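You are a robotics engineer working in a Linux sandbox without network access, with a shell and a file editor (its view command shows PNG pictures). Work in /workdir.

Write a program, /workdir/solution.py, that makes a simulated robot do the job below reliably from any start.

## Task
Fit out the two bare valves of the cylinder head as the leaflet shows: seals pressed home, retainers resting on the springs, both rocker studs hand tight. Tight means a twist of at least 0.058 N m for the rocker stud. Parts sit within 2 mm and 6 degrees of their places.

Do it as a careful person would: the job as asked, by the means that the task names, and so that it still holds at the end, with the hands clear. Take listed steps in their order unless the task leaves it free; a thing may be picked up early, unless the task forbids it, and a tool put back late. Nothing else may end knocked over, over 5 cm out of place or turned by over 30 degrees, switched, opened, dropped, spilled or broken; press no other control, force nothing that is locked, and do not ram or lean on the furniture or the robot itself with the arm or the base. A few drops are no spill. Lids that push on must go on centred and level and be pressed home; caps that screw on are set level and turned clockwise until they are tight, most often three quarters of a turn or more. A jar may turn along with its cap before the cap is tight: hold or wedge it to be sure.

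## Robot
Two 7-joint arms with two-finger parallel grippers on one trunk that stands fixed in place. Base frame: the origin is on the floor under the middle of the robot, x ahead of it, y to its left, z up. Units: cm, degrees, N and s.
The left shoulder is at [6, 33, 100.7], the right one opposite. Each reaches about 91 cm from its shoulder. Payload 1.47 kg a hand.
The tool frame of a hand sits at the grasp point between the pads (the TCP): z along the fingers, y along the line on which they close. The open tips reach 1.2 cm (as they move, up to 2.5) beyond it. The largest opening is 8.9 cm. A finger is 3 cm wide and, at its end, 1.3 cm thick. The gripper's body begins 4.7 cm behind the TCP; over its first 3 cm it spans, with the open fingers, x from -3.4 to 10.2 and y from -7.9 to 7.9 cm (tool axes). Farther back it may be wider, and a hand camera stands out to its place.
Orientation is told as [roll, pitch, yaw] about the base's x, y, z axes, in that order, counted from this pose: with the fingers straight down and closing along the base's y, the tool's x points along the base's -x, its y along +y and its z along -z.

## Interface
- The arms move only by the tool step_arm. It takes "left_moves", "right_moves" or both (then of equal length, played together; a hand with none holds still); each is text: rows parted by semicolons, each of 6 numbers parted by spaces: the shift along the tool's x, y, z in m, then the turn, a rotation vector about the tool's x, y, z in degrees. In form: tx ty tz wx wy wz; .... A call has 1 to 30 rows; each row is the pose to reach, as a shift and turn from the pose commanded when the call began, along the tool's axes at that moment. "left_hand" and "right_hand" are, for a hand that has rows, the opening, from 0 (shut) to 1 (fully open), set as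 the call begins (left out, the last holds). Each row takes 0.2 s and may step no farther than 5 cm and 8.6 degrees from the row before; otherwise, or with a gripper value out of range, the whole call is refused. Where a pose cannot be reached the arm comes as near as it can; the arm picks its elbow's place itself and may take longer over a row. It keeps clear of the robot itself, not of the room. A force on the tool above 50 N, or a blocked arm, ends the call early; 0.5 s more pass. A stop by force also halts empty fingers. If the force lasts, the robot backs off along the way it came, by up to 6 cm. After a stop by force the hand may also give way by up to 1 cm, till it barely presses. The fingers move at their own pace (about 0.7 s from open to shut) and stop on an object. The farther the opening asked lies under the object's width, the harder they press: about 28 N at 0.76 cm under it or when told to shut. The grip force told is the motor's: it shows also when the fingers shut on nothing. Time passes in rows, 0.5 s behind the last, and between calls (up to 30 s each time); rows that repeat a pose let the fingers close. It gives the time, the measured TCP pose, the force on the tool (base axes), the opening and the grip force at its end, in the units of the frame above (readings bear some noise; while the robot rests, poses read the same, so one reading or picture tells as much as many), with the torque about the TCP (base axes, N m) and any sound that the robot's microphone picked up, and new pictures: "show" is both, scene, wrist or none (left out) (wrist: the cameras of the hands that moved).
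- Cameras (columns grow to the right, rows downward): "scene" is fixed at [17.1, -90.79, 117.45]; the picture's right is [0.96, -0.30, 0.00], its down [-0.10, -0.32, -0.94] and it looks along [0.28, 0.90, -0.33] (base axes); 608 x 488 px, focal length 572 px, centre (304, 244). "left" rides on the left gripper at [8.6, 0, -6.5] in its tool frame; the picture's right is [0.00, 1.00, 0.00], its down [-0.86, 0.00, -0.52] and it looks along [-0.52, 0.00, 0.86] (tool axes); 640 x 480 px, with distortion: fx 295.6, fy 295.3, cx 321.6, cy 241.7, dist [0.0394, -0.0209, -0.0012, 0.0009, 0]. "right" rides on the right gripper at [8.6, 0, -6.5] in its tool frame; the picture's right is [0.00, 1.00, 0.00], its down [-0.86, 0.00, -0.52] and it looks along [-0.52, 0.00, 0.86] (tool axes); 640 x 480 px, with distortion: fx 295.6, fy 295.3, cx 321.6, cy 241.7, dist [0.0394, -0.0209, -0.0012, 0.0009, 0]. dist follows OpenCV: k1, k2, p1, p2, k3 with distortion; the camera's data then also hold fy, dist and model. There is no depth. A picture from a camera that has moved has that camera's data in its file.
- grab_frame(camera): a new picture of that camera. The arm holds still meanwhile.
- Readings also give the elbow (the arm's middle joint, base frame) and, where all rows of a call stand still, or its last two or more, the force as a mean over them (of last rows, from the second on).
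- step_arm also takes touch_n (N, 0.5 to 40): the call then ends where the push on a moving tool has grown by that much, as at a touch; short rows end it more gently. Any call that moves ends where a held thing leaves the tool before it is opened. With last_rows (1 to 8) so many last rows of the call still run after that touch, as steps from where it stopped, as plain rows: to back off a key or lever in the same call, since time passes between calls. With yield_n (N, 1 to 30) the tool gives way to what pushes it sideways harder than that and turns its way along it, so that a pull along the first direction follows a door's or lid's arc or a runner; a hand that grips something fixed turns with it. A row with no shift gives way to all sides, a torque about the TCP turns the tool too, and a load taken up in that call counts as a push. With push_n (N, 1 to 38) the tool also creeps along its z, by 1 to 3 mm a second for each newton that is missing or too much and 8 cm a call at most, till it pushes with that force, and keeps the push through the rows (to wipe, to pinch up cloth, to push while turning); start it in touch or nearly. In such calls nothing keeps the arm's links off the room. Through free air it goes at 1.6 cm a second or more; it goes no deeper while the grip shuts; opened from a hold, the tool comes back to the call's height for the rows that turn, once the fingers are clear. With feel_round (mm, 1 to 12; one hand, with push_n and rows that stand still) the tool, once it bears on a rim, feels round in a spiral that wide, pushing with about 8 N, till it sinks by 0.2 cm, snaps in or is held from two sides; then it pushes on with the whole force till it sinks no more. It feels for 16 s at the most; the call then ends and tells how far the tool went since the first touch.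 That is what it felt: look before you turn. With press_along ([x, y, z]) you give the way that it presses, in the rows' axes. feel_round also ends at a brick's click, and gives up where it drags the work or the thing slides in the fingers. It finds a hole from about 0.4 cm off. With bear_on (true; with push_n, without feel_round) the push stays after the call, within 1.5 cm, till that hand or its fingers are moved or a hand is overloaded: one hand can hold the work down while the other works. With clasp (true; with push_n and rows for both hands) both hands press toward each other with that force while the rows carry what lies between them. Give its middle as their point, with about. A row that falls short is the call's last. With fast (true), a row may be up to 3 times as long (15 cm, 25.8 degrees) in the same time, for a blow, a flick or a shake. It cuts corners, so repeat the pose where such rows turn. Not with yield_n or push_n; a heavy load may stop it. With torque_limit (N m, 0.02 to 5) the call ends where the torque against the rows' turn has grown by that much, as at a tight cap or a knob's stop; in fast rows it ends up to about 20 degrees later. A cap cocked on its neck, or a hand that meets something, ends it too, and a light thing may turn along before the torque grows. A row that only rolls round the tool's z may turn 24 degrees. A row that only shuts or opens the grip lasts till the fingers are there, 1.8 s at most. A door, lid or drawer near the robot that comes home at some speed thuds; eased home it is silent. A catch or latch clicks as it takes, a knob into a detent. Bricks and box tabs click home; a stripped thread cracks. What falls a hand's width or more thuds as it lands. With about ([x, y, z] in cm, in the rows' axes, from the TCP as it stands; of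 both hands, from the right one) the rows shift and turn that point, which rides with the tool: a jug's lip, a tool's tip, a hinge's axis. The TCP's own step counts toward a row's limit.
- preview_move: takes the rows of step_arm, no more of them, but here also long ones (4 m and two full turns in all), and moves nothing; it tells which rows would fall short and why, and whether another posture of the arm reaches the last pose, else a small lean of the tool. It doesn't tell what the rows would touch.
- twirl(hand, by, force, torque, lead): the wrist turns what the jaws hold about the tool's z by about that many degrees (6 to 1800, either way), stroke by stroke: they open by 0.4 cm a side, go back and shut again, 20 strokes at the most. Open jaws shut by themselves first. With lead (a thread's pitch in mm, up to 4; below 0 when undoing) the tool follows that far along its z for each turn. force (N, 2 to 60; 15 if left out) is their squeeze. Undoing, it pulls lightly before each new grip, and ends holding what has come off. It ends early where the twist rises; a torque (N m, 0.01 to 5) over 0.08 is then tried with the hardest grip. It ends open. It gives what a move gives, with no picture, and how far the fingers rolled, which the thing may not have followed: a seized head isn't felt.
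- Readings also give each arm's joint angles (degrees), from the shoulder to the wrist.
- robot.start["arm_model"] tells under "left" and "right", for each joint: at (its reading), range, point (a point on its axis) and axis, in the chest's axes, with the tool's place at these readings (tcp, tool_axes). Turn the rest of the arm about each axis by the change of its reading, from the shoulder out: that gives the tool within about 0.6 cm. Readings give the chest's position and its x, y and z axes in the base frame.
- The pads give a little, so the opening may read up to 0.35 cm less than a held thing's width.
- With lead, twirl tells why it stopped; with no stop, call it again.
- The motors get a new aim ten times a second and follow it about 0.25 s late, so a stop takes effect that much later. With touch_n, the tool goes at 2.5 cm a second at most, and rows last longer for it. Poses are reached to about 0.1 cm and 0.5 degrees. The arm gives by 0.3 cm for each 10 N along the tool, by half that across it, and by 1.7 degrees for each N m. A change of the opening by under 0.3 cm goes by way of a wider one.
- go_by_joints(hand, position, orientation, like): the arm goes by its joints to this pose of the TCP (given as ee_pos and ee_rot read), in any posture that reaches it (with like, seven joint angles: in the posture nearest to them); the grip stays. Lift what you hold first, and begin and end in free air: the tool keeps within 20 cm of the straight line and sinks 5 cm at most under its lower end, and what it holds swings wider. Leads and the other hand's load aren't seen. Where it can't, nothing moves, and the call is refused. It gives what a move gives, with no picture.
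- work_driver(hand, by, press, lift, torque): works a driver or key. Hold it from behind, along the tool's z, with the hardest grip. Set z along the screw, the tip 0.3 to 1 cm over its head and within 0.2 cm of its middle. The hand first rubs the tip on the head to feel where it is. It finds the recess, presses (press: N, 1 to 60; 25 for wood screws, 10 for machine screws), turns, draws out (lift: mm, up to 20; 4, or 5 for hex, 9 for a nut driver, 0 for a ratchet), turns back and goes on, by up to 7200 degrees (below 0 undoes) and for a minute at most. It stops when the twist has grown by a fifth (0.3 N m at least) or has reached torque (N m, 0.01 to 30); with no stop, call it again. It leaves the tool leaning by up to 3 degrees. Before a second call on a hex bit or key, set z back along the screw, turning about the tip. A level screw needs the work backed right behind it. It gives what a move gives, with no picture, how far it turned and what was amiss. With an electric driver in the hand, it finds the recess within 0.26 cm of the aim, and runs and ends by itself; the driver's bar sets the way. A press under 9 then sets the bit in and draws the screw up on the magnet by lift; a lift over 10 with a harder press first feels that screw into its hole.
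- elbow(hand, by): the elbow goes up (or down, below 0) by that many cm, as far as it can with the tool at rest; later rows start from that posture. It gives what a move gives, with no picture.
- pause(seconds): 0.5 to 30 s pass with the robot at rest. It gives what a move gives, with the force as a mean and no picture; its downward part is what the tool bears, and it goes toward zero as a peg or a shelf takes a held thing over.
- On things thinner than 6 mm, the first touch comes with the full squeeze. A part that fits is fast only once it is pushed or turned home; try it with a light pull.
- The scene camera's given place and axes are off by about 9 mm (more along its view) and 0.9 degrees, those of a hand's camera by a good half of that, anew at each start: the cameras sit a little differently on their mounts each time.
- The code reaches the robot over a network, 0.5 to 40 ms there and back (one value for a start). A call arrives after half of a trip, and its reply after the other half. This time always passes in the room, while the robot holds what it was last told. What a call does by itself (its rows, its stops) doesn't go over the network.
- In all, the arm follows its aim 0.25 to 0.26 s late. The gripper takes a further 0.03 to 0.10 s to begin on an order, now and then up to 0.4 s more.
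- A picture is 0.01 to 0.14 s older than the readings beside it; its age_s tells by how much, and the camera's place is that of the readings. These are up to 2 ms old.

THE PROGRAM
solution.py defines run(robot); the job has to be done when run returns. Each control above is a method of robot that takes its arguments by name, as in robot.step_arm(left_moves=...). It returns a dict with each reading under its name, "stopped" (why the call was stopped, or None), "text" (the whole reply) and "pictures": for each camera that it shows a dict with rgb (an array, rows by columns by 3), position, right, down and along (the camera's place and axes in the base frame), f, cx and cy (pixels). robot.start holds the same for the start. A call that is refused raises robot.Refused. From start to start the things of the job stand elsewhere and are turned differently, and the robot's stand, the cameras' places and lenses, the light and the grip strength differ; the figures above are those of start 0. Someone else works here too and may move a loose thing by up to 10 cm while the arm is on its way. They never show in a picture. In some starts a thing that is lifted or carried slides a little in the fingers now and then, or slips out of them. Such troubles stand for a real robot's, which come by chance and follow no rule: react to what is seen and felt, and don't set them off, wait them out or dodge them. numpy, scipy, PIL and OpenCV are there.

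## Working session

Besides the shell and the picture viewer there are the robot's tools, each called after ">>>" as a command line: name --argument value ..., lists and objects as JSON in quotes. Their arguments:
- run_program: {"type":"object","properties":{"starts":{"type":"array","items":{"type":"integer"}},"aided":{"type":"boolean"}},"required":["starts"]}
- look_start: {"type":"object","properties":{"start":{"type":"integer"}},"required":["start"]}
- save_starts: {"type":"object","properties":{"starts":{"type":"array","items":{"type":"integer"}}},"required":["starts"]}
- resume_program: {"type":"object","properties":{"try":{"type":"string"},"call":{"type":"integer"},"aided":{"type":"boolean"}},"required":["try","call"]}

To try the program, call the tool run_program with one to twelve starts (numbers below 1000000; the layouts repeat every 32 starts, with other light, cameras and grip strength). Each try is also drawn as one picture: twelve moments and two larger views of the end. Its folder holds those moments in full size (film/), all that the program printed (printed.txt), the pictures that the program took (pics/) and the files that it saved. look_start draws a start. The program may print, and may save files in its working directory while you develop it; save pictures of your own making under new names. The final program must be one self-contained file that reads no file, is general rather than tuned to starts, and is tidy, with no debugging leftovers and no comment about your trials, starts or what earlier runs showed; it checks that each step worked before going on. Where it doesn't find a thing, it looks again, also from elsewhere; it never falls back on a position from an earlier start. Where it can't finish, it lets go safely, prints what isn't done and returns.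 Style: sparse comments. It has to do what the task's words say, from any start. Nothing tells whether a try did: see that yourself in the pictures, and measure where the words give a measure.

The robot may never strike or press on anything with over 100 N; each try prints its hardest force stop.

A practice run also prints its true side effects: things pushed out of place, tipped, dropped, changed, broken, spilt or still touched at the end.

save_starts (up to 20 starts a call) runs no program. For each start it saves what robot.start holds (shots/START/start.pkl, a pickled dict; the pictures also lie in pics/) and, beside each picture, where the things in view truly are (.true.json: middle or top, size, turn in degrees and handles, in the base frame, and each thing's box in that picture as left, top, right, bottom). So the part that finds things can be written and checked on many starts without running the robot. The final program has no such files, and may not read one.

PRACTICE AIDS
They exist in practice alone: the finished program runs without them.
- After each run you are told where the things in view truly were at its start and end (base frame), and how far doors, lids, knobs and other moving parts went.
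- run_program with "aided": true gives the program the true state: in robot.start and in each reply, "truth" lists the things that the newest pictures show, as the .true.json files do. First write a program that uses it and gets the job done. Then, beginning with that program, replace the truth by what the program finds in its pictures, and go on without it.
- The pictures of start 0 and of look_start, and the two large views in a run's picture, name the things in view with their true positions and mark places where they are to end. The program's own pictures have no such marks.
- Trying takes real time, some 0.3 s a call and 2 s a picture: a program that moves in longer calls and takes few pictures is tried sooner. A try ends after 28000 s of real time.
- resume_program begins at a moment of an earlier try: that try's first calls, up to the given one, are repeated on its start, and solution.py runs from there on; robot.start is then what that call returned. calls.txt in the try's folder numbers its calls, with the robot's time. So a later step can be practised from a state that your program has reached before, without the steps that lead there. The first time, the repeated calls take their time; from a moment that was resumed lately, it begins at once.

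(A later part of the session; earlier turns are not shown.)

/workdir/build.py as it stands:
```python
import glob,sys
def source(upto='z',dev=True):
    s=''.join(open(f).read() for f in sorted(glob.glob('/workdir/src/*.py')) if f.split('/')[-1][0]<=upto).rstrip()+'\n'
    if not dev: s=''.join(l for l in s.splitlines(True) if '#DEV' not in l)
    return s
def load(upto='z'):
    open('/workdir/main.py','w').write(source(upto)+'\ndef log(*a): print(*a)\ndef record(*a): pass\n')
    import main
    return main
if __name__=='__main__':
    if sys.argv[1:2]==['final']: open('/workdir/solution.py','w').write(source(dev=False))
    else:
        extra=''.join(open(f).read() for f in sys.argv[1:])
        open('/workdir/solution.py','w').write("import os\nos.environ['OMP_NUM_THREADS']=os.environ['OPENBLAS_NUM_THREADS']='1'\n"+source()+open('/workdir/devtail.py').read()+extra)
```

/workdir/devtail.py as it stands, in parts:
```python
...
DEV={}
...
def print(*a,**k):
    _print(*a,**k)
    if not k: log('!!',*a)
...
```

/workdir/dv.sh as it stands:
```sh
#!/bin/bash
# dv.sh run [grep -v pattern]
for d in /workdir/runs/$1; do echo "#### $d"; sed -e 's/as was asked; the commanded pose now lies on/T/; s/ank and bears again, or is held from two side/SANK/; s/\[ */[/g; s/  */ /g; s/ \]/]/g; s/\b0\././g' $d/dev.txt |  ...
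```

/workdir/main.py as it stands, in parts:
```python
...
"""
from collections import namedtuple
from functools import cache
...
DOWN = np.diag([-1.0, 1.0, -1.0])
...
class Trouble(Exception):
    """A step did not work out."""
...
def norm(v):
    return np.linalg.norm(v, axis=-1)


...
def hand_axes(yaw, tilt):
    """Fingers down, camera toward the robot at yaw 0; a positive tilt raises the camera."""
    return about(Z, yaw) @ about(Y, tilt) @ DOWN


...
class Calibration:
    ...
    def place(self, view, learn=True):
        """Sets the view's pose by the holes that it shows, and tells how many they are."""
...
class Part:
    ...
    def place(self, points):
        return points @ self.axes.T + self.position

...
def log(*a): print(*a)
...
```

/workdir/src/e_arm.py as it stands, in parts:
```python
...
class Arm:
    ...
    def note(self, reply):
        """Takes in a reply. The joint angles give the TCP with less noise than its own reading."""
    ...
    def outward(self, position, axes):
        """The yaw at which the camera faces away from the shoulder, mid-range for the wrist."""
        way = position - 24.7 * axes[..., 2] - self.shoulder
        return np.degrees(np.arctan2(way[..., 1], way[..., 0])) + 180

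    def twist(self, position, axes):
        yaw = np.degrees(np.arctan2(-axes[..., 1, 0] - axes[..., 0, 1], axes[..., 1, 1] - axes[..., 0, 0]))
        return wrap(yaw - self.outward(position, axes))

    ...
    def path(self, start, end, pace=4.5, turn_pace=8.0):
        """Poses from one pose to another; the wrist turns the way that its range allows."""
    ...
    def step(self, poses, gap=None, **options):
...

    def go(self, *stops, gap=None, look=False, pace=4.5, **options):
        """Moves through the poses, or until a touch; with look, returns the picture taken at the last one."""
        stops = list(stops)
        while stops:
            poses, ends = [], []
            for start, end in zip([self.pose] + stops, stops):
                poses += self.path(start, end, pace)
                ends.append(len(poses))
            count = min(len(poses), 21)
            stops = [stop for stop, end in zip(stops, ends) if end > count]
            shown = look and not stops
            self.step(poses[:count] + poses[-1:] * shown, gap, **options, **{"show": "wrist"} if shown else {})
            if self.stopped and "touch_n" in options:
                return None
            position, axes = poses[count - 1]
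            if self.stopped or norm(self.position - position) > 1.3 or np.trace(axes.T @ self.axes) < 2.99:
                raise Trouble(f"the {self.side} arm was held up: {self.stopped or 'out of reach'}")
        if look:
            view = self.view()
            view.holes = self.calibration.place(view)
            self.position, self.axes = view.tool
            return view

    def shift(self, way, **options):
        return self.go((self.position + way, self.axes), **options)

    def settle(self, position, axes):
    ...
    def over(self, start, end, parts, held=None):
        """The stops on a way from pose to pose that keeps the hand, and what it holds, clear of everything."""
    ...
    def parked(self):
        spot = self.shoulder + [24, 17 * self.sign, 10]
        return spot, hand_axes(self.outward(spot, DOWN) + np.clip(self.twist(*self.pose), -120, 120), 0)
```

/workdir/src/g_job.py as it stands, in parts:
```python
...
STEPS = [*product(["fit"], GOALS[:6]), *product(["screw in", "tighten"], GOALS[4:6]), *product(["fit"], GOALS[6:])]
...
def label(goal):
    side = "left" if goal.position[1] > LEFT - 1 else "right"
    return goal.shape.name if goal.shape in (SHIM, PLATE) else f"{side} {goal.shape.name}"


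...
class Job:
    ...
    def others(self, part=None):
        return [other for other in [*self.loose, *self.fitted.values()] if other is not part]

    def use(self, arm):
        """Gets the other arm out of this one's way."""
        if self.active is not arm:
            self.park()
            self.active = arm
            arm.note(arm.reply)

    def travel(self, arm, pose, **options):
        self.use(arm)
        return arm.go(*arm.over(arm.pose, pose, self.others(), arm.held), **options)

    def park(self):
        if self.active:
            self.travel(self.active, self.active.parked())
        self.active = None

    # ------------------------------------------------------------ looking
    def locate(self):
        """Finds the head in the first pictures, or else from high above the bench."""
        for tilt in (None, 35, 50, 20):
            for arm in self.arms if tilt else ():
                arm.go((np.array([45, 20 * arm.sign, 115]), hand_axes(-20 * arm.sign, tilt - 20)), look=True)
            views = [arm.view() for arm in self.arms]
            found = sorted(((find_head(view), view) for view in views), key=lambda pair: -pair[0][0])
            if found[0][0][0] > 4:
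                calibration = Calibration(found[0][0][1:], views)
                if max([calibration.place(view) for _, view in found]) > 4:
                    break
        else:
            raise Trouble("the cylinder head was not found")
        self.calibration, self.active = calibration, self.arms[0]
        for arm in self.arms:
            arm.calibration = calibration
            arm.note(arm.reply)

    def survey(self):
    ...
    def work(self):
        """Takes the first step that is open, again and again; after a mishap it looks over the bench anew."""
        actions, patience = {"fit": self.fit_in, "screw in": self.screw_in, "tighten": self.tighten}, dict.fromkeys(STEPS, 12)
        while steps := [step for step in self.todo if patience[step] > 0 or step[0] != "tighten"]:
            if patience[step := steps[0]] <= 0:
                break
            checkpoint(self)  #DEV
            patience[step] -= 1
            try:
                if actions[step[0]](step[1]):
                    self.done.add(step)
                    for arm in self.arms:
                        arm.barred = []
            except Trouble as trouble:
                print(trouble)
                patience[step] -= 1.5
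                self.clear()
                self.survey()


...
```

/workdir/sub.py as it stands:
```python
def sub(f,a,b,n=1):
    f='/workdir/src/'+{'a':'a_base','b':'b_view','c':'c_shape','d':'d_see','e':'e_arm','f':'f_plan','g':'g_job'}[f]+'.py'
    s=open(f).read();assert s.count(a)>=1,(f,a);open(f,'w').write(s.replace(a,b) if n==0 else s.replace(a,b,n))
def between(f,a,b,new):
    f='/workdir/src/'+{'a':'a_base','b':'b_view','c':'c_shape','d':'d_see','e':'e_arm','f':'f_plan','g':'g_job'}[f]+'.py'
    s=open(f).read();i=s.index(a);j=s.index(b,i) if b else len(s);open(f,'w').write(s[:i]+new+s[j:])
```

```bash
cd /workdir; cat > e1.py <<'E'
from sub import *
between('e','    def go(self','    def shift(self','''    def go(self, *stops, gap=None, look=False, pace=4.5, **options):
        """Moves through the poses, or until a touch that comes twice; with look, returns the picture taken at the last one."""
        stops, touch = list(stops), np.inf
        while stops:
            poses, ends = [], []
            for start, end in zip([self.pose] + stops, stops):
                poses += self.path(start, end, pace)
                ends.append(len(poses))
            count = min(len(poses), 21)
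            shown = look and count == len(poses)
            self.step(poses[:count] + poses[-1:] * shown, gap, **options, **{"show": "wrist"} if shown else {})
            position, axes = poses[count - 1]
            if self.stopped and "touch_n" in options:
                if norm(self.position - touch) < 0.4 or "limit" in self.stopped:
                    return None
                touch, count = self.position, int(re.search(r"row (\\d+)", self.stopped)[1]) - 1
            elif self.stopped or norm(self.position - position) > 1.3 or np.trace(axes.T @ self.axes) < 2.99:
                raise Trouble(f"the {self.side} arm was held up: {self.stopped or 'out of reach'}")
            stops = [stop for stop, end in zip(stops, ends) if end > count]
        if look:
            view = self.view()
            view.holes = self.calibration.place(view)
            self.position, self.axes = view.tool
            return view

''')
sub('a','from collections import','import re\nfrom collections import')
sub('e','''        spot = self.shoulder + [24, 17 * self.sign, 10]
        return spot, hand_axes(self.outward(spot, DOWN) + np.clip(self.twist(*self.pose), -120, 120), 0)
''','''        spot = self.shoulder + [32, 34 * self.sign, 4]
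        return spot, hand_axes(self.outward(spot, DOWN) + np.clip(self.twist(*self.pose), -120, 120), 0)

    @property
    def wound(self):
        """Whether the shoulder has swung over into the posture that has little range left."""
        _, second, third = self.reply[self.side + "_joint angles"][:3]
        return abs(third) > (90 if second < 0 else 140)

    def unwind(self):
        try:
            self.note(self.robot.go_by_joints(hand=self.side, position=self.reply[self.side + "_ee_pos"],
                                              orientation=self.reply[self.side + "_ee_rot"], like=[-45, 20, 0, 90, 0, 70, 0]))
        except self.robot.Refused as refusal:
            print(refusal)
''')
sub('g','''        """Gets the other arm out of this one's way."""
        if self.active is not arm:
''','''        """Gets the other arm out of this one's way, and this one into a good posture."""
        if self.active is not arm or arm.wound and not arm.held:
''')
sub('g','''        if self.active:
            self.travel(self.active, self.active.parked())
        self.active = None
''','''        if arm := self.active:
            arm.go(*arm.over(arm.pose, arm.parked(), self.others(), arm.held))
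            if arm.wound:
                log('unwind', arm.side, arm.reply[arm.side + '_joint angles'])  #DEV
                arm.unwind()
                log('   ->', arm.reply[arm.side + '_joint angles'], arm.stopped)  #DEV
        self.active = None
''')
sub('g','''        self.calibration, self.active = calibration, self.arms[0]
        for arm in self.arms:
            arm.calibration = calibration
            arm.note(arm.reply)
''','''        self.calibration, self.active = calibration, self.arms[0]
        for arm in self.arms:
            arm.calibration = calibration
            arm.note(arm.reply)
''')
sub('g','''if patience[step] > 0 or step[0] != "tighten"]:
''','''if patience[step] > 0 or step[0] != "tighten"]:
            if DEV.get('skip') and patience[steps[0]] < DEV['skip']: log('SKIP', label(steps[0][1])); self.done.add(steps[0]); self.fitted.setdefault(steps[0][1], Part(steps[0][1].shape, steps[0][1].position)); continue  #DEV
''')
E
python3 e1.py; cat > x3.py <<'E'

DEV['skip']=7.5
STEPS[:]=[s for s in STEPS if s[0]=='fit']
E
python3 build.py x3.py; cat > sm.sh <<'E'
#!/bin/bash
# short summary of runs
./dv.sh "$1" | grep -E "^####|!!|SLID|SKIP|unwind|REST|end real|Error${2:+|$2}" | cut -c1-150
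E
chmod +x sm.sh
```

```text
(no output)
```

>>> run_program --starts '[100,102,105,107,109,112,113,116,119]' --aided true

```text
start 100: the program ran to its end; ended at 556 s after 214 calls; force stops 0; side effects: head seal is still touched; picture: runs/022_start100/film.png
truly, at the start (base frame, cm): brass spring seat middle [48.5, 17.2, 76.0], turned 90.0 degrees; black valve spring middle [39.2, 4.7, 75.5], turned 106.0 degrees; silver spring retainer middle [48.2, -6.9, 75.1], turned 86.0 degrees; brass spring seat middle [47.5, 6.2, 75.3], turned 99.0 degrees; black valve spring middle [54.1, -12.7, 75.5], turned -99.0 degrees; silver spring retainer middle [48.5, -13.5, 75.8], turned 90.0 degrees; red spring shim middle [48.5, 22.0, 75.7], turned 90.0 degrees; black guide plate middle [49.3, -28.0, 76.4], turned -87.0 degrees; blue stem seal middle [43.8, -14.8, 73.7], turned 165.0 degrees; rocker stud middle [44.0, -21.3, 75.9], turned -56.0 degrees; blue stem seal middle [42.5, 12.9, 73.7], turned -162.0 degrees; rocker stud middle [56.4, -33.1, 75.9], turned -166.0 degrees
truly, at the end (base frame, cm): brass spring seat middle [65.5, 3.9, 84.7], turned -165.0 degrees; black valve spring middle [39.2, 4.7, 75.5], turned 106.0 degrees; silver spring retainer middle [48.2, -6.9, 75.1], turned 86.0 degrees; brass spring seat middle [41.5, -4.0, 73.4], turned 37.0 degrees; black valve spring middle [54.1, -12.7, 75.5], turned -99.0 degrees; silver spring retainer middle [48.5, -13.5, 75.8], turned 90.0 degrees; red spring shim middle [65.5, 4.0, 84.3], turned -180.0 degrees; black guide plate middle [71.3, 1.6, 87.0], turned -90.0 degrees; blue stem seal middle [44.7, 12.0, 85.0], turned -140.0 degrees; rocker stud middle [70.1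, 4.0, 89.3], turned 53.0 degrees; blue stem seal middle [65.5, 4.0, 86.0], turned 138.0 degrees; rocker stud middle [70.1, -0.8, 89.3], turned -165.0 degrees; white mailer front wall middle [44.2, 70.0, 73.1], turned to 0.0 degrees (shut 90.0, open 0.0); white mailer left front ear middle [44.3, 80.3, 73.1], turned to -0.0 degrees (shut 90.0, open 0.0); white mailer middle [52.5, 70.0, 73.1], turned -90.0 degrees; white mailer right outer wall middle [52.5, 58.5, 73.1], turned to -0.0 degrees (shut 90.0, open 0.0)
truly, parts that move: white mailer front wall turns from 90 (shut) to 0 (open) degrees: 0 at the start, 0 to 0 on the way, 0 at the end; white mailer right front ear turns from 90 (shut) to 0 (open) degrees: -0 at the start, -0 to -0 on the way, -0 at the end; white mailer right outer wall turns from 90 (shut) to 0 (open) degrees: -0 at the start, -0 to -0 on the way, -0 at the end; white mailer right inner wall turns from 90 (shut) to 0 (open) degrees: -0 at the start, -0 to -0 on the way, -0 at the end; white mailer right wall top turns from 90 (shut) to 0 (open) degrees: -0 at the start, -0 to -0 on the way, -0 at the end; white mailer left front ear turns from 90 (shut) to 0 (open) degrees: -0 at the start, -0 to -0 on the way, -0 at the end
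the right arm was held up: out of reach
the right arm was held up: out of reach
the right arm was held up: out of reach
the right arm was held up: out of reach
the right arm was held up: out of reach
the right arm was held up: out of reach
not done: fit the right seal, fit the left spring, fit the right spring, fit the left retainer, fit the right retainer

start 102: the program ran to its end; ended at 425 s after 214 calls; force stops 0; side effects: none; picture: runs/022_start102/film.png
truly, at the start (base frame, cm): brass spring seat middle [48.5, 7.2, 76.0], turned 90.0 degrees; black valve spring middle [42.3, 1.7, 75.5], turned -80.0 degrees; silver spring retainer middle [48.3, -16.3, 75.2], turned 92.0 degrees; brass spring seat middle [48.5, 2.6, 76.0], turned 90.0 degrees; black valve spring middle [53.2, -24.1, 75.5], turned 10.0 degrees; silver spring retainer middle [48.3, -29.5, 75.1], turned 96.0 degrees; red spring shim middle [48.5, 12.0, 75.7], turned 90.0 degrees; black guide plate middle [49.5, -38.1, 76.4], turned -92.0 degrees; blue stem seal middle [56.2, 1.0, 73.7], turned 44.0 degrees; rocker stud middle [43.6, -24.1, 75.9], turned 17.0 degrees; blue stem seal middle [40.7, -6.5, 73.7], turned -157.0 degrees; rocker stud middle [43.4, -38.8, 75.9], turned -24.0 degrees
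truly, at the end (base frame, cm): brass spring seat middle [65.5, -10.8, 84.6], turned -1.0 degrees; black valve spring middle [65.6, -6.0, 87.1], turned -167.0 degrees; silver spring retainer middle [65.6, -5.9, 89.5], turned 53.0 degrees; brass spring seat middle [65.5, -6.0, 84.7], turned 72.0 degrees; black valve spring middle [65.5, -10.7, 86.9], turned -36.0 degrees; silver spring retainer middle [65.5, -10.7, 89.4], turned 93.0 degrees; red spring shim middle [65.5, -6.0, 84.3], turned 60.0 degrees; black guide plate middle [71.3, -8.4, 87.0], turned -90.0 degrees; blue stem seal middle [65.5, -10.8, 86.0], turned 36.0 degrees; rocker stud middle [70.1, -6.0, 89.3], turned -50.0 degrees; blue stem seal middle [65.5, -6.0, 86.0], turned 54.0 degrees; rocker stud middle [70.1, -10.8, 89.3], turned -91.0 degrees; white mailer left front ear middle [44.3, 70.3, 73.1], turned to -0.0 degrees (shut 90.0, open 0.0); white mailer front wall middle [44.2, 60.0, 73.1], turned to 0.0 degrees (shut 90.0, open 0.0); white mailer left outer wall middle [52.5, 71.5, 73.1], turned to -0.0 degrees (shut 90.0, open 0.0); white mailer middle [52.5, 60.0, 73.1], turned -90.0 degrees
truly, parts that move: white mailer left front ear turns from 90 (shut) to 0 (open) degrees: -0 at the start, -0 to -0 on the way, -0 at the end; white mailer front wall turns from 90 (shut) to 0 (open) degrees: 0 at the start, 0 to 0 on the way, 0 at the end; white mailer left outer wall turns from 90 (shut) to 0 (open) degrees: -0 at the start, -0 to -0 on the way, -0 at the end; white mailer right inner wall turns from 90 (shut) to 0 (open) degrees: -0 at the start, -0 to -0 on the way, -0 at the end; white mailer right wall top turns from 90 (shut) to 0 (open) degrees: -0 at the start, -0 to -0 on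 the way, -0 at the end; white mailer right outer wall turns from 90 (shut) to 0 (open) degrees: -0 at the start, -0 to -0 on the way, -0 at the end; white mailer right front ear turns from 90 (shut) to 0 (open) degrees: -0 at the start, -0 to -0 on the way, -0 at the end

start 105: the program ran to its end; ended at 172 s after 70 calls; force stops 0; side effects: none; picture: runs/022_start105/film.png
truly, at the start (base frame, cm): brass spring seat middle [38.5, 12.2, 76.0], turned 90.0 degrees; black valve spring middle [47.6, 20.6, 75.5], turned -80.0 degrees; silver spring retainer middle [38.6, -12.2, 75.4], turned 96.0 degrees; brass spring seat middle [38.5, 7.6, 76.0], turned 90.0 degrees; black valve spring middle [44.3, -0.4, 74.6], turned -93.0 degrees; silver spring retainer middle [38.5, -18.5, 75.8], turned 90.0 degrees; red spring shim middle [38.5, 17.0, 75.7], turned 90.0 degrees; black guide plate middle [39.3, -32.2, 76.4], turned -90.0 degrees; blue stem seal middle [34.0, 6.1, 73.7], turned 80.0 degrees; rocker stud middle [33.8, -19.1, 75.9], turned -34.0 degrees; blue stem seal middle [34.3, -0.1, 73.7], turned -162.0 degrees; rocker stud middle [33.8, -12.9, 75.9], turned 159.0 degrees; valve gear leaflet middle [83.9, -9.0, 98.3], turned -90.0 degrees
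truly, at the end (base frame, cm): brass spring seat middle [38.2, 13.9, 75.8], turned 128.0 degrees; black valve spring middle [47.6, 20.6, 75.5], turned -80.0 degrees; silver spring retainer middle [38.6, -12.2, 75.4], turned 96.0 degrees; brass spring seat middle [55.5, -1.0, 84.7], turned 60.0 degrees; black valve spring middle [44.3, -0.4, 74.6], turned -93.0 degrees; silver spring retainer middle [38.5, -18.5, 75.8], turned 90.0 degrees; red spring shim middle [55.5, -1.1, 84.3], turned -180.0 degrees; black guide plate middle [61.3, -3.5, 87.0], turned -90.0 degrees; blue stem seal middle [34.0, 6.1, 73.7], turned 80.0 degrees; rocker stud middle [33.8, -19.1, 75.9], turned -34.0 degrees; blue stem seal middle [34.3, -0.1, 73.7], turned -162.0 degrees; rocker stud middle [33.8, -12.9, 75.9], turned 159.0 degrees; black cover nut middle [52.5, -68.4, 82.7], turned -90.0 degrees; gold pump cover middle [52.5, -73.0, 81.4], turned -90.0 degrees; blue gear housing middle [52.5, -73.0, 79.2], turned -90.0 degrees; white mailer front wall middle [34.2, 65.0, 73.1], turned to 0.0 degrees (shut 90.0, open 0.0)
truly, parts that move: white mailer front wall turns from 90 (shut) to 0 (open) degrees: 0 at the start, 0 to 0 on the way, 0 at the end; white mailer left front ear turns from 90 (shut) to 0 (open) degrees: -0 at the start, -0 to -0 on the way, -0 at the end; white mailer left outer wall turns from 90 (shut) to 0 (open) degrees: -0 at the start, -0 to -0 on the way, -0 at the end; white mailer right inner wall turns from 90 (shut) to 0 (open) degrees: -0 at the start, -0 to -0 on the way, -0 at the end; white mailer right wall top turns from 90 (shut) to 0 (open) degrees: -0 at the start, -0 to -0 on the way, -0 at the end
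the seat slipped from the fingers
the part slipped from the fingers
not done: fit the right seat, fit the left stud, fit the right stud, fit the left seal, fit the right seal, fit the left spring, fit the right spring, fit the left retainer, fit the right retainer

start 107: the program ran to its end; ended at 452 s after 210 calls; force stops 0; side effects: none; picture: runs/022_start107/film.png
truly, at the start (base frame, cm): brass spring seat middle [38.5, 12.2, 76.0], turned 90.0 degrees; black valve spring middle [29.6, -15.6, 75.5], turned 123.0 degrees; silver spring retainer middle [38.5, -13.9, 75.8], turned 89.0 degrees; brass spring seat middle [38.5, 7.6, 76.0], turned 90.0 degrees; black valve spring middle [29.6, -32.5, 75.5], turned -6.0 degrees; silver spring retainer middle [38.5, -18.5, 75.8], turned 90.0 degrees; red spring shim middle [38.5, 17.0, 75.7], turned 90.0 degrees; black guide plate middle [39.6, -31.0, 76.4], turned -69.0 degrees; blue stem seal middle [30.9, 0.2, 73.7], turned 142.0 degrees; rocker stud middle [30.8, 1.7, 73.8], turned 103.0 degrees; blue stem seal middle [28.6, 16.3, 73.7], turned -151.0 degrees; rocker stud middle [42.3, -23.9, 75.9], turned 160.0 degrees
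truly, at the end (base frame, cm): brass spring seat middle [55.5, -5.8, 84.6], turned -1.0 degrees; black valve spring middle [55.6, -1.1, 87.1], turned -147.0 degrees; silver spring retainer middle [55.6, -1.0, 89.5], turned 179.0 degrees; brass spring seat middle [55.5, -1.1, 84.7], turned 60.0 degrees; black valve spring middle [55.6, -5.9, 86.9], turned 55.0 degrees; silver spring retainer middle [55.6, -5.9, 89.4], turned 160.0 degrees; black guide plate middle [61.2, -3.4, 87.0], turned -90.0 degrees; rocker stud middle [60.1, -5.8, 89.3], turned 156.0 degrees; rocker stud middle [60.1, -1.0, 89.3], turned 171.0 degrees; black cover nut middle [52.5, -68.4, 82.7], turned -90.0 degrees; gold pump cover middle [52.5, -73.0, 81.4], turned -90.0 degrees; blue gear housing middle [52.5, -73.0, 79.2], turned -90.0 degrees; white mailer front wall middle [34.2, 65.0, 73.1], turned to 0.0 degrees (shut 90.0, open 0.0); white mailer middle [42.5, 65.0, 73.1], turned -90.0 degrees; yellow nut driver middle [59.5, -57.0, 80.4], turned -90.0 degrees; white mailer left front ear middle [34.3, 75.3, 73.1], turned to -0.0 degrees (shut 90.0, open 0.0)
truly, parts that move: white mailer front wall turns from 90 (shut) to 0 (open) degrees: 0 at the start, 0 to 0 on the way, 0 at the end; white mailer left front ear turns from 90 (shut) to 0 (open) degrees: -0 at the start, -0 to -0 on the way, -0 at the end; white mailer left outer wall turns from 90 (shut) to 0 (open) degrees: -0 at the start, -0 to -0 on the way, -0 at the end; white mailer right inner wall turns from 90 (shut) to 0 (open) degrees: -0 at the start, -0 to -0 on the way, -0 at the end; white mailer right wall top turns from 90 (shut) to 0 (open) degrees: -0 at the start, -0 to -0 on the way, -0 at the end; white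 mailer right front ear turns from 90 (shut) to 0 (open) degrees: -0 at the start, -0 to -0 on the way, -0 at the end

start 109: the program ran to its end; ended at 358 s after 144 calls; force stops 0; side effects: none; picture: runs/022_start109/film.png
truly, at the start (base frame, cm): brass spring seat middle [48.5, 12.2, 76.0], turned 90.0 degrees; black valve spring middle [41.6, -2.3, 75.5], turned -120.0 degrees; silver spring retainer middle [48.5, -13.9, 75.8], turned 90.0 degrees; brass spring seat middle [48.5, 7.6, 76.0], turned 90.0 degrees; black valve spring middle [41.9, 3.2, 75.5], turned 68.0 degrees; silver spring retainer middle [48.5, -18.5, 75.8], turned 90.0 degrees; red spring shim middle [48.5, 17.0, 75.7], turned 90.0 degrees; black guide plate middle [49.3, -32.4, 76.4], turned -80.0 degrees; blue stem seal middle [47.0, -6.9, 75.3], turned -179.0 degrees; rocker stud middle [40.6, -17.0, 75.9], turned 44.0 degrees; blue stem seal middle [53.5, -4.2, 73.7], turned -174.0 degrees; rocker stud middle [55.3, -8.3, 73.8], turned 103.0 degrees
truly, at the end (base frame, cm): brass spring seat middle [65.5, -5.8, 84.6], turned 61.0 degrees; black valve spring middle [41.6, -2.3, 75.5], turned -120.0 degrees; silver spring retainer middle [48.5, -13.9, 75.8], turned 90.0 degrees; brass spring seat middle [65.5, -1.0, 84.7], turned 60.0 degrees; black valve spring middle [41.9, 3.2, 75.5], turned 68.0 degrees; silver spring retainer middle [48.5, -18.5, 75.8], turned 90.0 degrees; red spring shim middle [65.5, -1.0, 84.3], turned 75.0 degrees; black guide plate middle [71.1, -3.4, 87.0], turned -90.0 degrees; blue stem seal middle [47.0, -6.9, 75.3], turned -179.0 degrees; rocker stud middle [70.1, -1.0, 89.3], turned -26.0 degrees; blue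 stem seal middle [53.5, -4.2, 73.7], turned -174.0 degrees; rocker stud middle [70.1, -5.8, 89.3], turned 53.0 degrees; valve gear leaflet middle [93.9, -9.0, 98.3], turned -90.0 degrees; white mailer front wall middle [44.2, 65.0, 73.1], turned to 0.0 degrees (shut 90.0, open 0.0); white mailer left front ear middle [44.3, 75.3, 73.1], turned to -0.0 degrees (shut 90.0, open 0.0); white mailer right front ear middle [44.3, 54.8, 73.1], turned to -0.0 degrees (shut 90.0, open 0.0)
truly, parts that move: white mailer front wall turns from 90 (shut) to 0 (open) degrees: 0 at the start, 0 to 0 on the way, 0 at the end; white mailer left front ear turns from 90 (shut) to 0 (open) degrees: -0 at the start, -0 to -0 on the way, -0 at the end; white mailer right front ear turns from 90 (shut) to 0 (open) degrees: -0 at the start, -0 to -0 on the way, -0 at the end; white mailer right inner wall turns from 90 (shut) to 0 (open) degrees: -0 at the start, -0 to -0 on the way, -0 at the end; white mailer right wall top turns from 90 (shut) to 0 (open) degrees: -0 at the start, -0 to -0 on the way, -0 at the end
the right arm was held up: out of reach
the stud slipped from the fingers
the part slipped from the fingers
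not done: fit the right stud, fit the left seal, fit the right seal, fit the left spring, fit the right spring, fit the left retainer, fit the right retainer

start 112: the program ran to its end; ended at 528 s after 236 calls; force stops 0; side effects: none; picture: runs/022_start112/film.png
truly, at the start (base frame, cm): brass spring seat middle [53.7, 0.7, 75.3], turned 83.0 degrees; black valve spring middle [60.6, -35.7, 75.5], turned -49.0 degrees; silver spring retainer middle [53.3, -12.2, 75.4], turned 85.0 degrees; brass spring seat middle [53.5, 7.6, 76.0], turned 90.0 degrees; black valve spring middle [59.2, -21.5, 75.5], turned 93.0 degrees; silver spring retainer middle [53.5, -18.5, 75.8], turned 90.0 degrees; red spring shim middle [53.5, 17.0, 75.7], turned 90.0 degrees; black guide plate middle [54.3, -32.2, 76.4], turned -90.0 degrees; blue stem seal middle [62.5, 17.6, 73.7], turned 86.0 degrees; rocker stud middle [54.5, -40.4, 75.9], turned 107.0 degrees; blue stem seal middle [47.2, 15.1, 73.7], turned -40.0 degrees; rocker stud middle [47.7, 8.5, 75.9], turned -100.0 degrees
truly, at the end (base frame, cm): brass spring seat middle [70.5, -5.7, 84.6], turned 48.0 degrees; black valve spring middle [70.5, -0.9, 87.1], turned -68.0 degrees; silver spring retainer middle [70.5, -0.9, 89.5], turned 40.0 degrees; brass spring seat middle [70.5, -1.0, 84.7], turned 88.0 degrees; black valve spring middle [70.5, -5.7, 86.9], turned 143.0 degrees; silver spring retainer middle [70.5, -5.7, 89.4], turned 72.0 degrees; black guide plate middle [76.2, -3.3, 87.0], turned -90.0 degrees; blue stem seal middle [70.5, -5.8, 86.0], turned 24.0 degrees; rocker stud middle [75.1, -5.8, 89.3], turned 77.0 degrees; blue stem seal middle [70.5, -1.0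, 86.0], turned -19.0 degrees; rocker stud middle [75.1, -1.0, 89.3], turned -180.0 degrees; gold pump cover middle [67.5, -72.9, 81.4], turned -90.0 degrees; blue gear housing middle [67.5, -72.9, 79.2], turned -90.0 degrees; yellow nut driver middle [74.5, -57.0, 80.4], turned -90.0 degrees; scrap tray middle [57.5, -92.0, 74.4], turned -90.0 degrees
truly, parts that move: white mailer front wall turns from 90 (shut) to 0 (open) degrees: 0 at the start, 0 to 0 on the way, 0 at the end; white mailer right front ear turns from 90 (shut) to 0 (open) degrees: -0 at the start, -0 to -0 on the way, -0 at the end; white mailer left outer wall turns from 90 (shut) to 0 (open) degrees: -0 at the start, -0 to -0 on the way, -0 at the end; white mailer right inner wall turns from 90 (shut) to 0 (open) degrees: -0 at the start, -0 to -0 on the way, -0 at the end
the left arm was held up: out of reach
the left arm was held up: out of reach

start 113: the program ran to its end; ended at 705 s after 266 calls; force stops 0; side effects: none; picture: runs/022_start113/film.png
truly, at the start (base frame, cm): brass spring seat middle [38.5, 12.2, 76.0], turned 90.0 degrees; black valve spring middle [31.3, -22.5, 75.5], turned -89.0 degrees; silver spring retainer middle [38.3, -11.8, 75.1], turned 95.0 degrees; brass spring seat middle [38.5, 7.6, 76.0], turned 90.0 degrees; black valve spring middle [31.2, -0.1, 75.5], turned 19.0 degrees; silver spring retainer middle [38.9, -22.4, 75.1], turned 89.0 degrees; red spring shim middle [38.5, 17.0, 75.7], turned 90.0 degrees; black guide plate middle [39.3, -32.2, 76.4], turned -90.0 degrees; blue stem seal middle [36.9, 26.5, 73.7], turned -71.0 degrees; rocker stud middle [45.2, -3.5, 73.8], turned -81.0 degrees; blue stem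 seal middle [41.6, 23.6, 73.7], turned -130.0 degrees; rocker stud middle [45.0, -18.9, 75.9], turned -117.0 degrees; valve gear leaflet middle [83.0, -8.8, 98.3], turned -89.0 degrees
truly, at the end (base frame, cm): brass spring seat middle [55.5, -5.8, 84.6], turned 0.0 degrees; black valve spring middle [55.5, -5.8, 86.9], turned -20.0 degrees; silver spring retainer middle [55.5, -5.8, 89.4], turned 135.0 degrees; brass spring seat middle [55.6, -1.1, 84.7], turned 61.0 degrees; black valve spring middle [55.6, -1.1, 87.1], turned -73.0 degrees; silver spring retainer middle [55.6, -1.1, 89.5], turned 119.0 degrees; black guide plate middle [61.3, -3.5, 87.0], turned -90.0 degrees; blue stem seal middle [55.5, -1.0, 86.0], turned -171.0 degrees; rocker stud middle [60.1, -5.8, 89.3], turned -111.0 degrees; blue stem seal middle [55.5, -5.8, 86.0], turned -180.0 degrees; rocker stud middle [60.1, -1.0, 89.3], turned 0.0 degrees; black cover nut middle [52.5, -68.4, 82.7], turned -90.0 degrees; black cover nut middle [50.7, -77.3, 82.7], turned -90.0 degrees; gold pump cover middle [52.5, -73.0, 81.4], turned -90.0 degrees; black cover nut middle [54.2, -77.3, 82.7], turned -90.0 degrees; blue gear housing middle [52.5, -73.0, 79.2], turned -90.0 degrees
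truly, parts that move: white mailer front wall turns from 90 (shut) to 0 (open) degrees: 0 at the start, 0 to 0 on the way, 0 at the end; white mailer left outer wall turns from 90 (shut) to 0 (open) degrees: -0 at the start, -0 to -0 on the way, -0 at the end; white mailer right front ear turns from 90 (shut) to 0 (open) degrees: -0 at the start, -0 to -0 on the way, -0 at the end; white mailer right inner wall turns from 90 (shut) to 0 (open) degrees: -0 at the start, -0 to -0 on the way, -0 at the end; white mailer right wall top turns from 90 (shut) to 0 (open) degrees: -0 at the start, -0 to -0 on the way, -0 at the end; white mailer right outer wall turns from 90 (shut) to 0 (open) degrees: -0 at the start, -0 to -0 on the way, -0 at the end; white mailer back wall turns from 90 (shut) to 0 (open) degrees: -0 at the start, -0 to -0 on the way, -0 at the end; white mailer left front ear turns from 90 (shut) to 0 (open) degrees: -0 at the start, -0 to -0 on the way, -0 at the end
the fingers met something on their way to the stud
the stud slipped from the fingers
there is no way to take the stud

start 116: the program ran to its end; ended at 104 s after 36 calls; force stops 0; side effects: none; picture: runs/022_start116/film.png
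truly, at the start (base frame, cm): brass spring seat middle [48.3, 2.0, 75.3], turned 106.0 degrees; black valve spring middle [41.0, 20.4, 75.5], turned -169.0 degrees; silver spring retainer middle [48.5, -13.9, 75.8], turned 90.0 degrees; brass spring seat middle [48.5, 7.6, 76.0], turned 90.0 degrees; black valve spring middle [43.2, -19.2, 75.5], turned -144.0 degrees; silver spring retainer middle [48.8, -20.9, 75.1], turned 83.0 degrees; red spring shim middle [48.5, 17.0, 75.7], turned 90.0 degrees; black guide plate middle [49.3, -32.2, 76.4], turned -90.0 degrees; blue stem seal middle [43.4, -25.7, 73.7], turned 43.0 degrees; rocker stud middle [52.9, -3.4, 75.9], turned 171.0 degrees; blue stem seal middle [41.5, -5.8, 73.7], turned 3.0 degrees; rocker stud middle [54.2, 1.3, 75.9], turned -56.0 degrees
truly, at the end (base frame, cm): brass spring seat middle [48.3, 2.0, 75.3], turned 106.0 degrees; black valve spring middle [41.0, 20.4, 75.5], turned -169.0 degrees; silver spring retainer middle [48.5, -13.9, 75.8], turned 90.0 degrees; brass spring seat middle [48.5, 7.6, 76.0], turned 90.0 degrees; black valve spring middle [43.2, -19.2, 75.5], turned -144.0 degrees; silver spring retainer middle [48.8, -20.9, 75.1], turned 83.0 degrees; red spring shim middle [64.0, 0.9, 84.3], turned 77.0 degrees; black guide plate middle [49.3, -32.2, 76.4], turned -90.0 degrees; blue stem seal middle [43.4, -25.7, 73.7], turned 43.0 degrees; rocker stud middle [52.9, -3.4, 75.9], turned 171.0 degrees; blue stem seal middle [41.5, -5.8, 73.7], turned 3.0 degrees; rocker stud middle [54.2, 1.3, 75.9], turned -56.0 degrees; black cover nut middle [62.5, -68.4, 82.7], turned -90.0 degrees; black cover nut middle [60.7, -77.3, 82.7], turned -90.0 degrees; gold pump cover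 middle [62.5, -73.0, 81.4], turned -90.0 degrees; white mailer middle [52.5, 65.0, 73.1], turned -90.0 degrees
truly, parts that move: white mailer front wall turns from 90 (shut) to 0 (open) degrees: 0 at the start, 0 to 0 on the way, 0 at the end; white mailer right front ear turns from 90 (shut) to 0 (open) degrees: -0 at the start, -0 to -0 on the way, -0 at the end; white mailer left outer wall turns from 90 (shut) to 0 (open) degrees: -0 at the start, -0 to -0 on the way, -0 at the end; white mailer right inner wall turns from 90 (shut) to 0 (open) degrees: -0 at the start, -0 to -0 on the way, -0 at the end
the left arm was held up: out of reach
the left arm was held up: out of reach
not done: fit the shim, fit the guide plate, fit the left seat, fit the right seat, fit the left stud, fit the right stud, fit the left seal, fit the right seal, fit the left spring, fit the right spring, fit the left retainer, fit the right retainer

start 119: the program ran to its end; ended at 688 s after 291 calls; force stops 0; side effects: none; picture: runs/022_start119/film.png
truly, at the start (base frame, cm): brass spring seat middle [48.5, 27.2, 76.0], turned 90.0 degrees; black valve spring middle [39.3, 8.1, 75.5], turned 69.0 degrees; silver spring retainer middle [48.5, 1.1, 75.8], turned 90.0 degrees; brass spring seat middle [48.5, 22.6, 76.0], turned 90.0 degrees; black valve spring middle [42.6, -10.2, 75.5], turned -156.0 degrees; silver spring retainer middle [48.5, -3.5, 75.8], turned 90.0 degrees; red spring shim middle [48.5, 32.0, 75.7], turned 90.0 degrees; black guide plate middle [49.2, -16.7, 76.4], turned -80.0 degrees; blue stem seal middle [52.3, 7.8, 73.9], turned -89.0 degrees; rocker stud middle [41.5, 13.2, 73.8], turned 79.0 degrees; blue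 stem seal middle [38.6, 21.7, 73.7], turned 136.0 degrees; rocker stud middle [41.3, -20.6, 75.9], turned 12.0 degrees; white mailer right inner wall middle [52.5, 61.6, 73.1], turned to -0.0 degrees (shut 90.0, open 0.0); white mailer right wall top middle [52.5, 65.0, 73.1], turned to -0.0 degrees (shut 90.0, open 0.0); white mailer right front ear middle [44.3, 69.8, 73.1], turned to -0.0 degrees (shut 90.0, open 0.0); white mailer right outer wall middle [52.5, 68.5, 73.1], turned to -0.0 degrees (shut 90.0, open 0.0)
truly, at the end (base frame, cm): brass spring seat middle [65.5, 9.3, 84.6], turned 121.0 degrees; black valve spring middle [65.6, 9.2, 86.9], turned -172.0 degrees; silver spring retainer middle [65.5, 9.3, 89.4], turned 111.0 degrees; brass spring seat middle [65.5, 14.0, 84.7], turned 180.0 degrees; black valve spring middle [65.5, 14.0, 87.1], turned -75.0 degrees; silver spring retainer middle [65.5, 13.9, 89.5], turned 159.0 degrees; red spring shim middle [65.6, 14.0, 84.3], turned 180.0 degrees; black guide plate middle [71.2, 11.6, 87.0], turned -90.0 degrees; blue stem seal middle [65.5, 9.2, 86.0], turned -7.0 degrees; rocker stud middle [70.1, 9.2, 89.3], turned -40.0 degrees; rocker stud middle [70.1, 14.0, 89.3], turned 133.0 degrees; white mailer right front ear middle [44.3, 69.8, 73.1], turned to -0.0 degrees (shut 90.0, open 0.0); white mailer front wall middle [44.2, 80.0, 73.1], turned to 0.0 degrees (shut 90.0, open 0.0); white mailer right outer wall middle [52.5, 68.5, 73.1], turned to -0.0 degrees (shut 90.0, open 0.0); white mailer right wall top middle [52.5, 65.0, 73.1], turned to -0.0 degrees (shut 90.0, open 0.0); white mailer right inner wall middle [52.5, 61.6, 73.1], turned to -0.0 degrees (shut 90.0, open 0.0)
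truly, parts that move: white mailer right inner wall turns from 90 (shut) to 0 (open) degrees: -0 at the start, -0 to -0 on the way, -0 at the end; white mailer right wall top turns from 90 (shut) to 0 (open) degrees: -0 at the start, -0 to -0 on the way, -0 at the end; white mailer right front ear turns from 90 (shut) to 0 (open) degrees: -0 at the start, -0 to -0 on the way, -0 at the end; white mailer right outer wall turns from 90 (shut) to 0 (open) degrees: -0 at the start, -0 to -0 on the way, -0 at the end; white mailer front wall turns from 90 (shut) to 0 (open) degrees: 0 at the start, 0 to 0 on the way, 0 at the end
the right seal does not go in
the fingers missed the spring
```

```bash
cd /workdir && ./sm.sh '022_*' | cut -c1-220 | head -150
```

```text
#### /workdir/runs/022_start100
 73 191 !! the right arm was held up: out of reach
103 284 !! the right arm was held up: out of reach
125 337 SKIP right seat
150 409 !! the right arm was held up: out of reach
211 552 !! the right arm was held up: out of reach
213 554 !! the right arm was held up: out of reach
214 556 !! the right arm was held up: out of reach
214 556 !! not done: fit the right seal, fit the left spring, fit the right spring, fit the left retainer, fit the right retainer
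214 556 end real 877 cpu 133
#### /workdir/runs/022_start102
 47 125 SLID .62 [-.09 -.05 .04] 1
143 301 SLID .99 [.01 -.01 -.36] 3
214 425 end real 764 cpu 73
#### /workdir/runs/022_start105
 67 164 !! the seat slipped from the fingers
 68 165 !! the part slipped from the fingers
 70 172 !! not done: fit the right seat, fit the left stud, fit the right stud, fit the left seal, fit the right seal, fit the left spring, fit the ri
 70 172 end real 257 cpu 42
#### /workdir/runs/022_start107
210 452 end real 811 cpu 69
#### /workdir/runs/022_start109
103 211 plan == stud [-10.2 .7 -10.4] left b-114 e2.6/.1 c10.7(1.6,2.0,.3) t17 gap1.3 way5 REST [-24. 22. -10.]
142 355 !! the right arm was held up: out of reach
143 356 !! the stud slipped from the fingers
144 358 !! the part slipped from the fingers
144 358 !! not done: fit the right stud, fit the left seal, fit the right seal, fit the left spring, fit the right spring, fit the left retainer, fit 
144 358 end real 604 cpu 129
#### /workdir/runs/022_start112
125 295 !! the left arm was held up: out of reach
136 314 !! the left arm was held up: out of reach
236 528 end real 959 cpu 143
#### /workdir/runs/022_start113
 81 209 !! the fingers met something on their way to the stud
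110 288 plan == stud [-10.3 5.5 -10.4] left b-114 e2.1/.3 c10.5(1.4,2.0,.3) t18 gap1.3 way5 REST [-24. 18. -10.]
138 395 SLID .95 [.31 .26 -.76] 0
139 396 SLID .96 [.3 .26 -.73] 1
143 406 !! the stud slipped from the fingers
158 446 !! there is no way to take the stud
173 511 SKIP right stud
226 640 SLID .85 [-.24 .27 -.15] 4
228 643 SLID .85 [-.23 .27 -.14] 4
266 705 end real 1168 cpu 232
#### /workdir/runs/022_start116
 28 92 !! the left arm was held up: out of reach
 33 99 !! the left arm was held up: out of reach
 36 104 !! not done: fit the shim, fit the guide plate, fit the left seat, fit the right seat, fit the left stud, fit the right stud, fit the left sea
 36 104 end real 164 cpu 31
#### /workdir/runs/022_start119
127 299 plan == seal [-13.2 1.8 -10.3] right b114 e1.7/.1 c11.1(2.1,1.2,.4) t24 gap1.3 way2 REST [-24. 12. -10.]
149 383 SLID .78 [.26 .11 -.18] 5
159 396 SLID .88 [.28 .12 -.19] 12
160 398 SLID .86 [.34 .15 -.13] 0
168 413 SLID .81 [.27 .12 -.06] 1
174 427 !! the right seal does not go in
177 434 SLID .90 [-.02 -.06 -.38] 89
218 542 !! the fingers missed the spring
291 688 end real 1144 cpu 191
```

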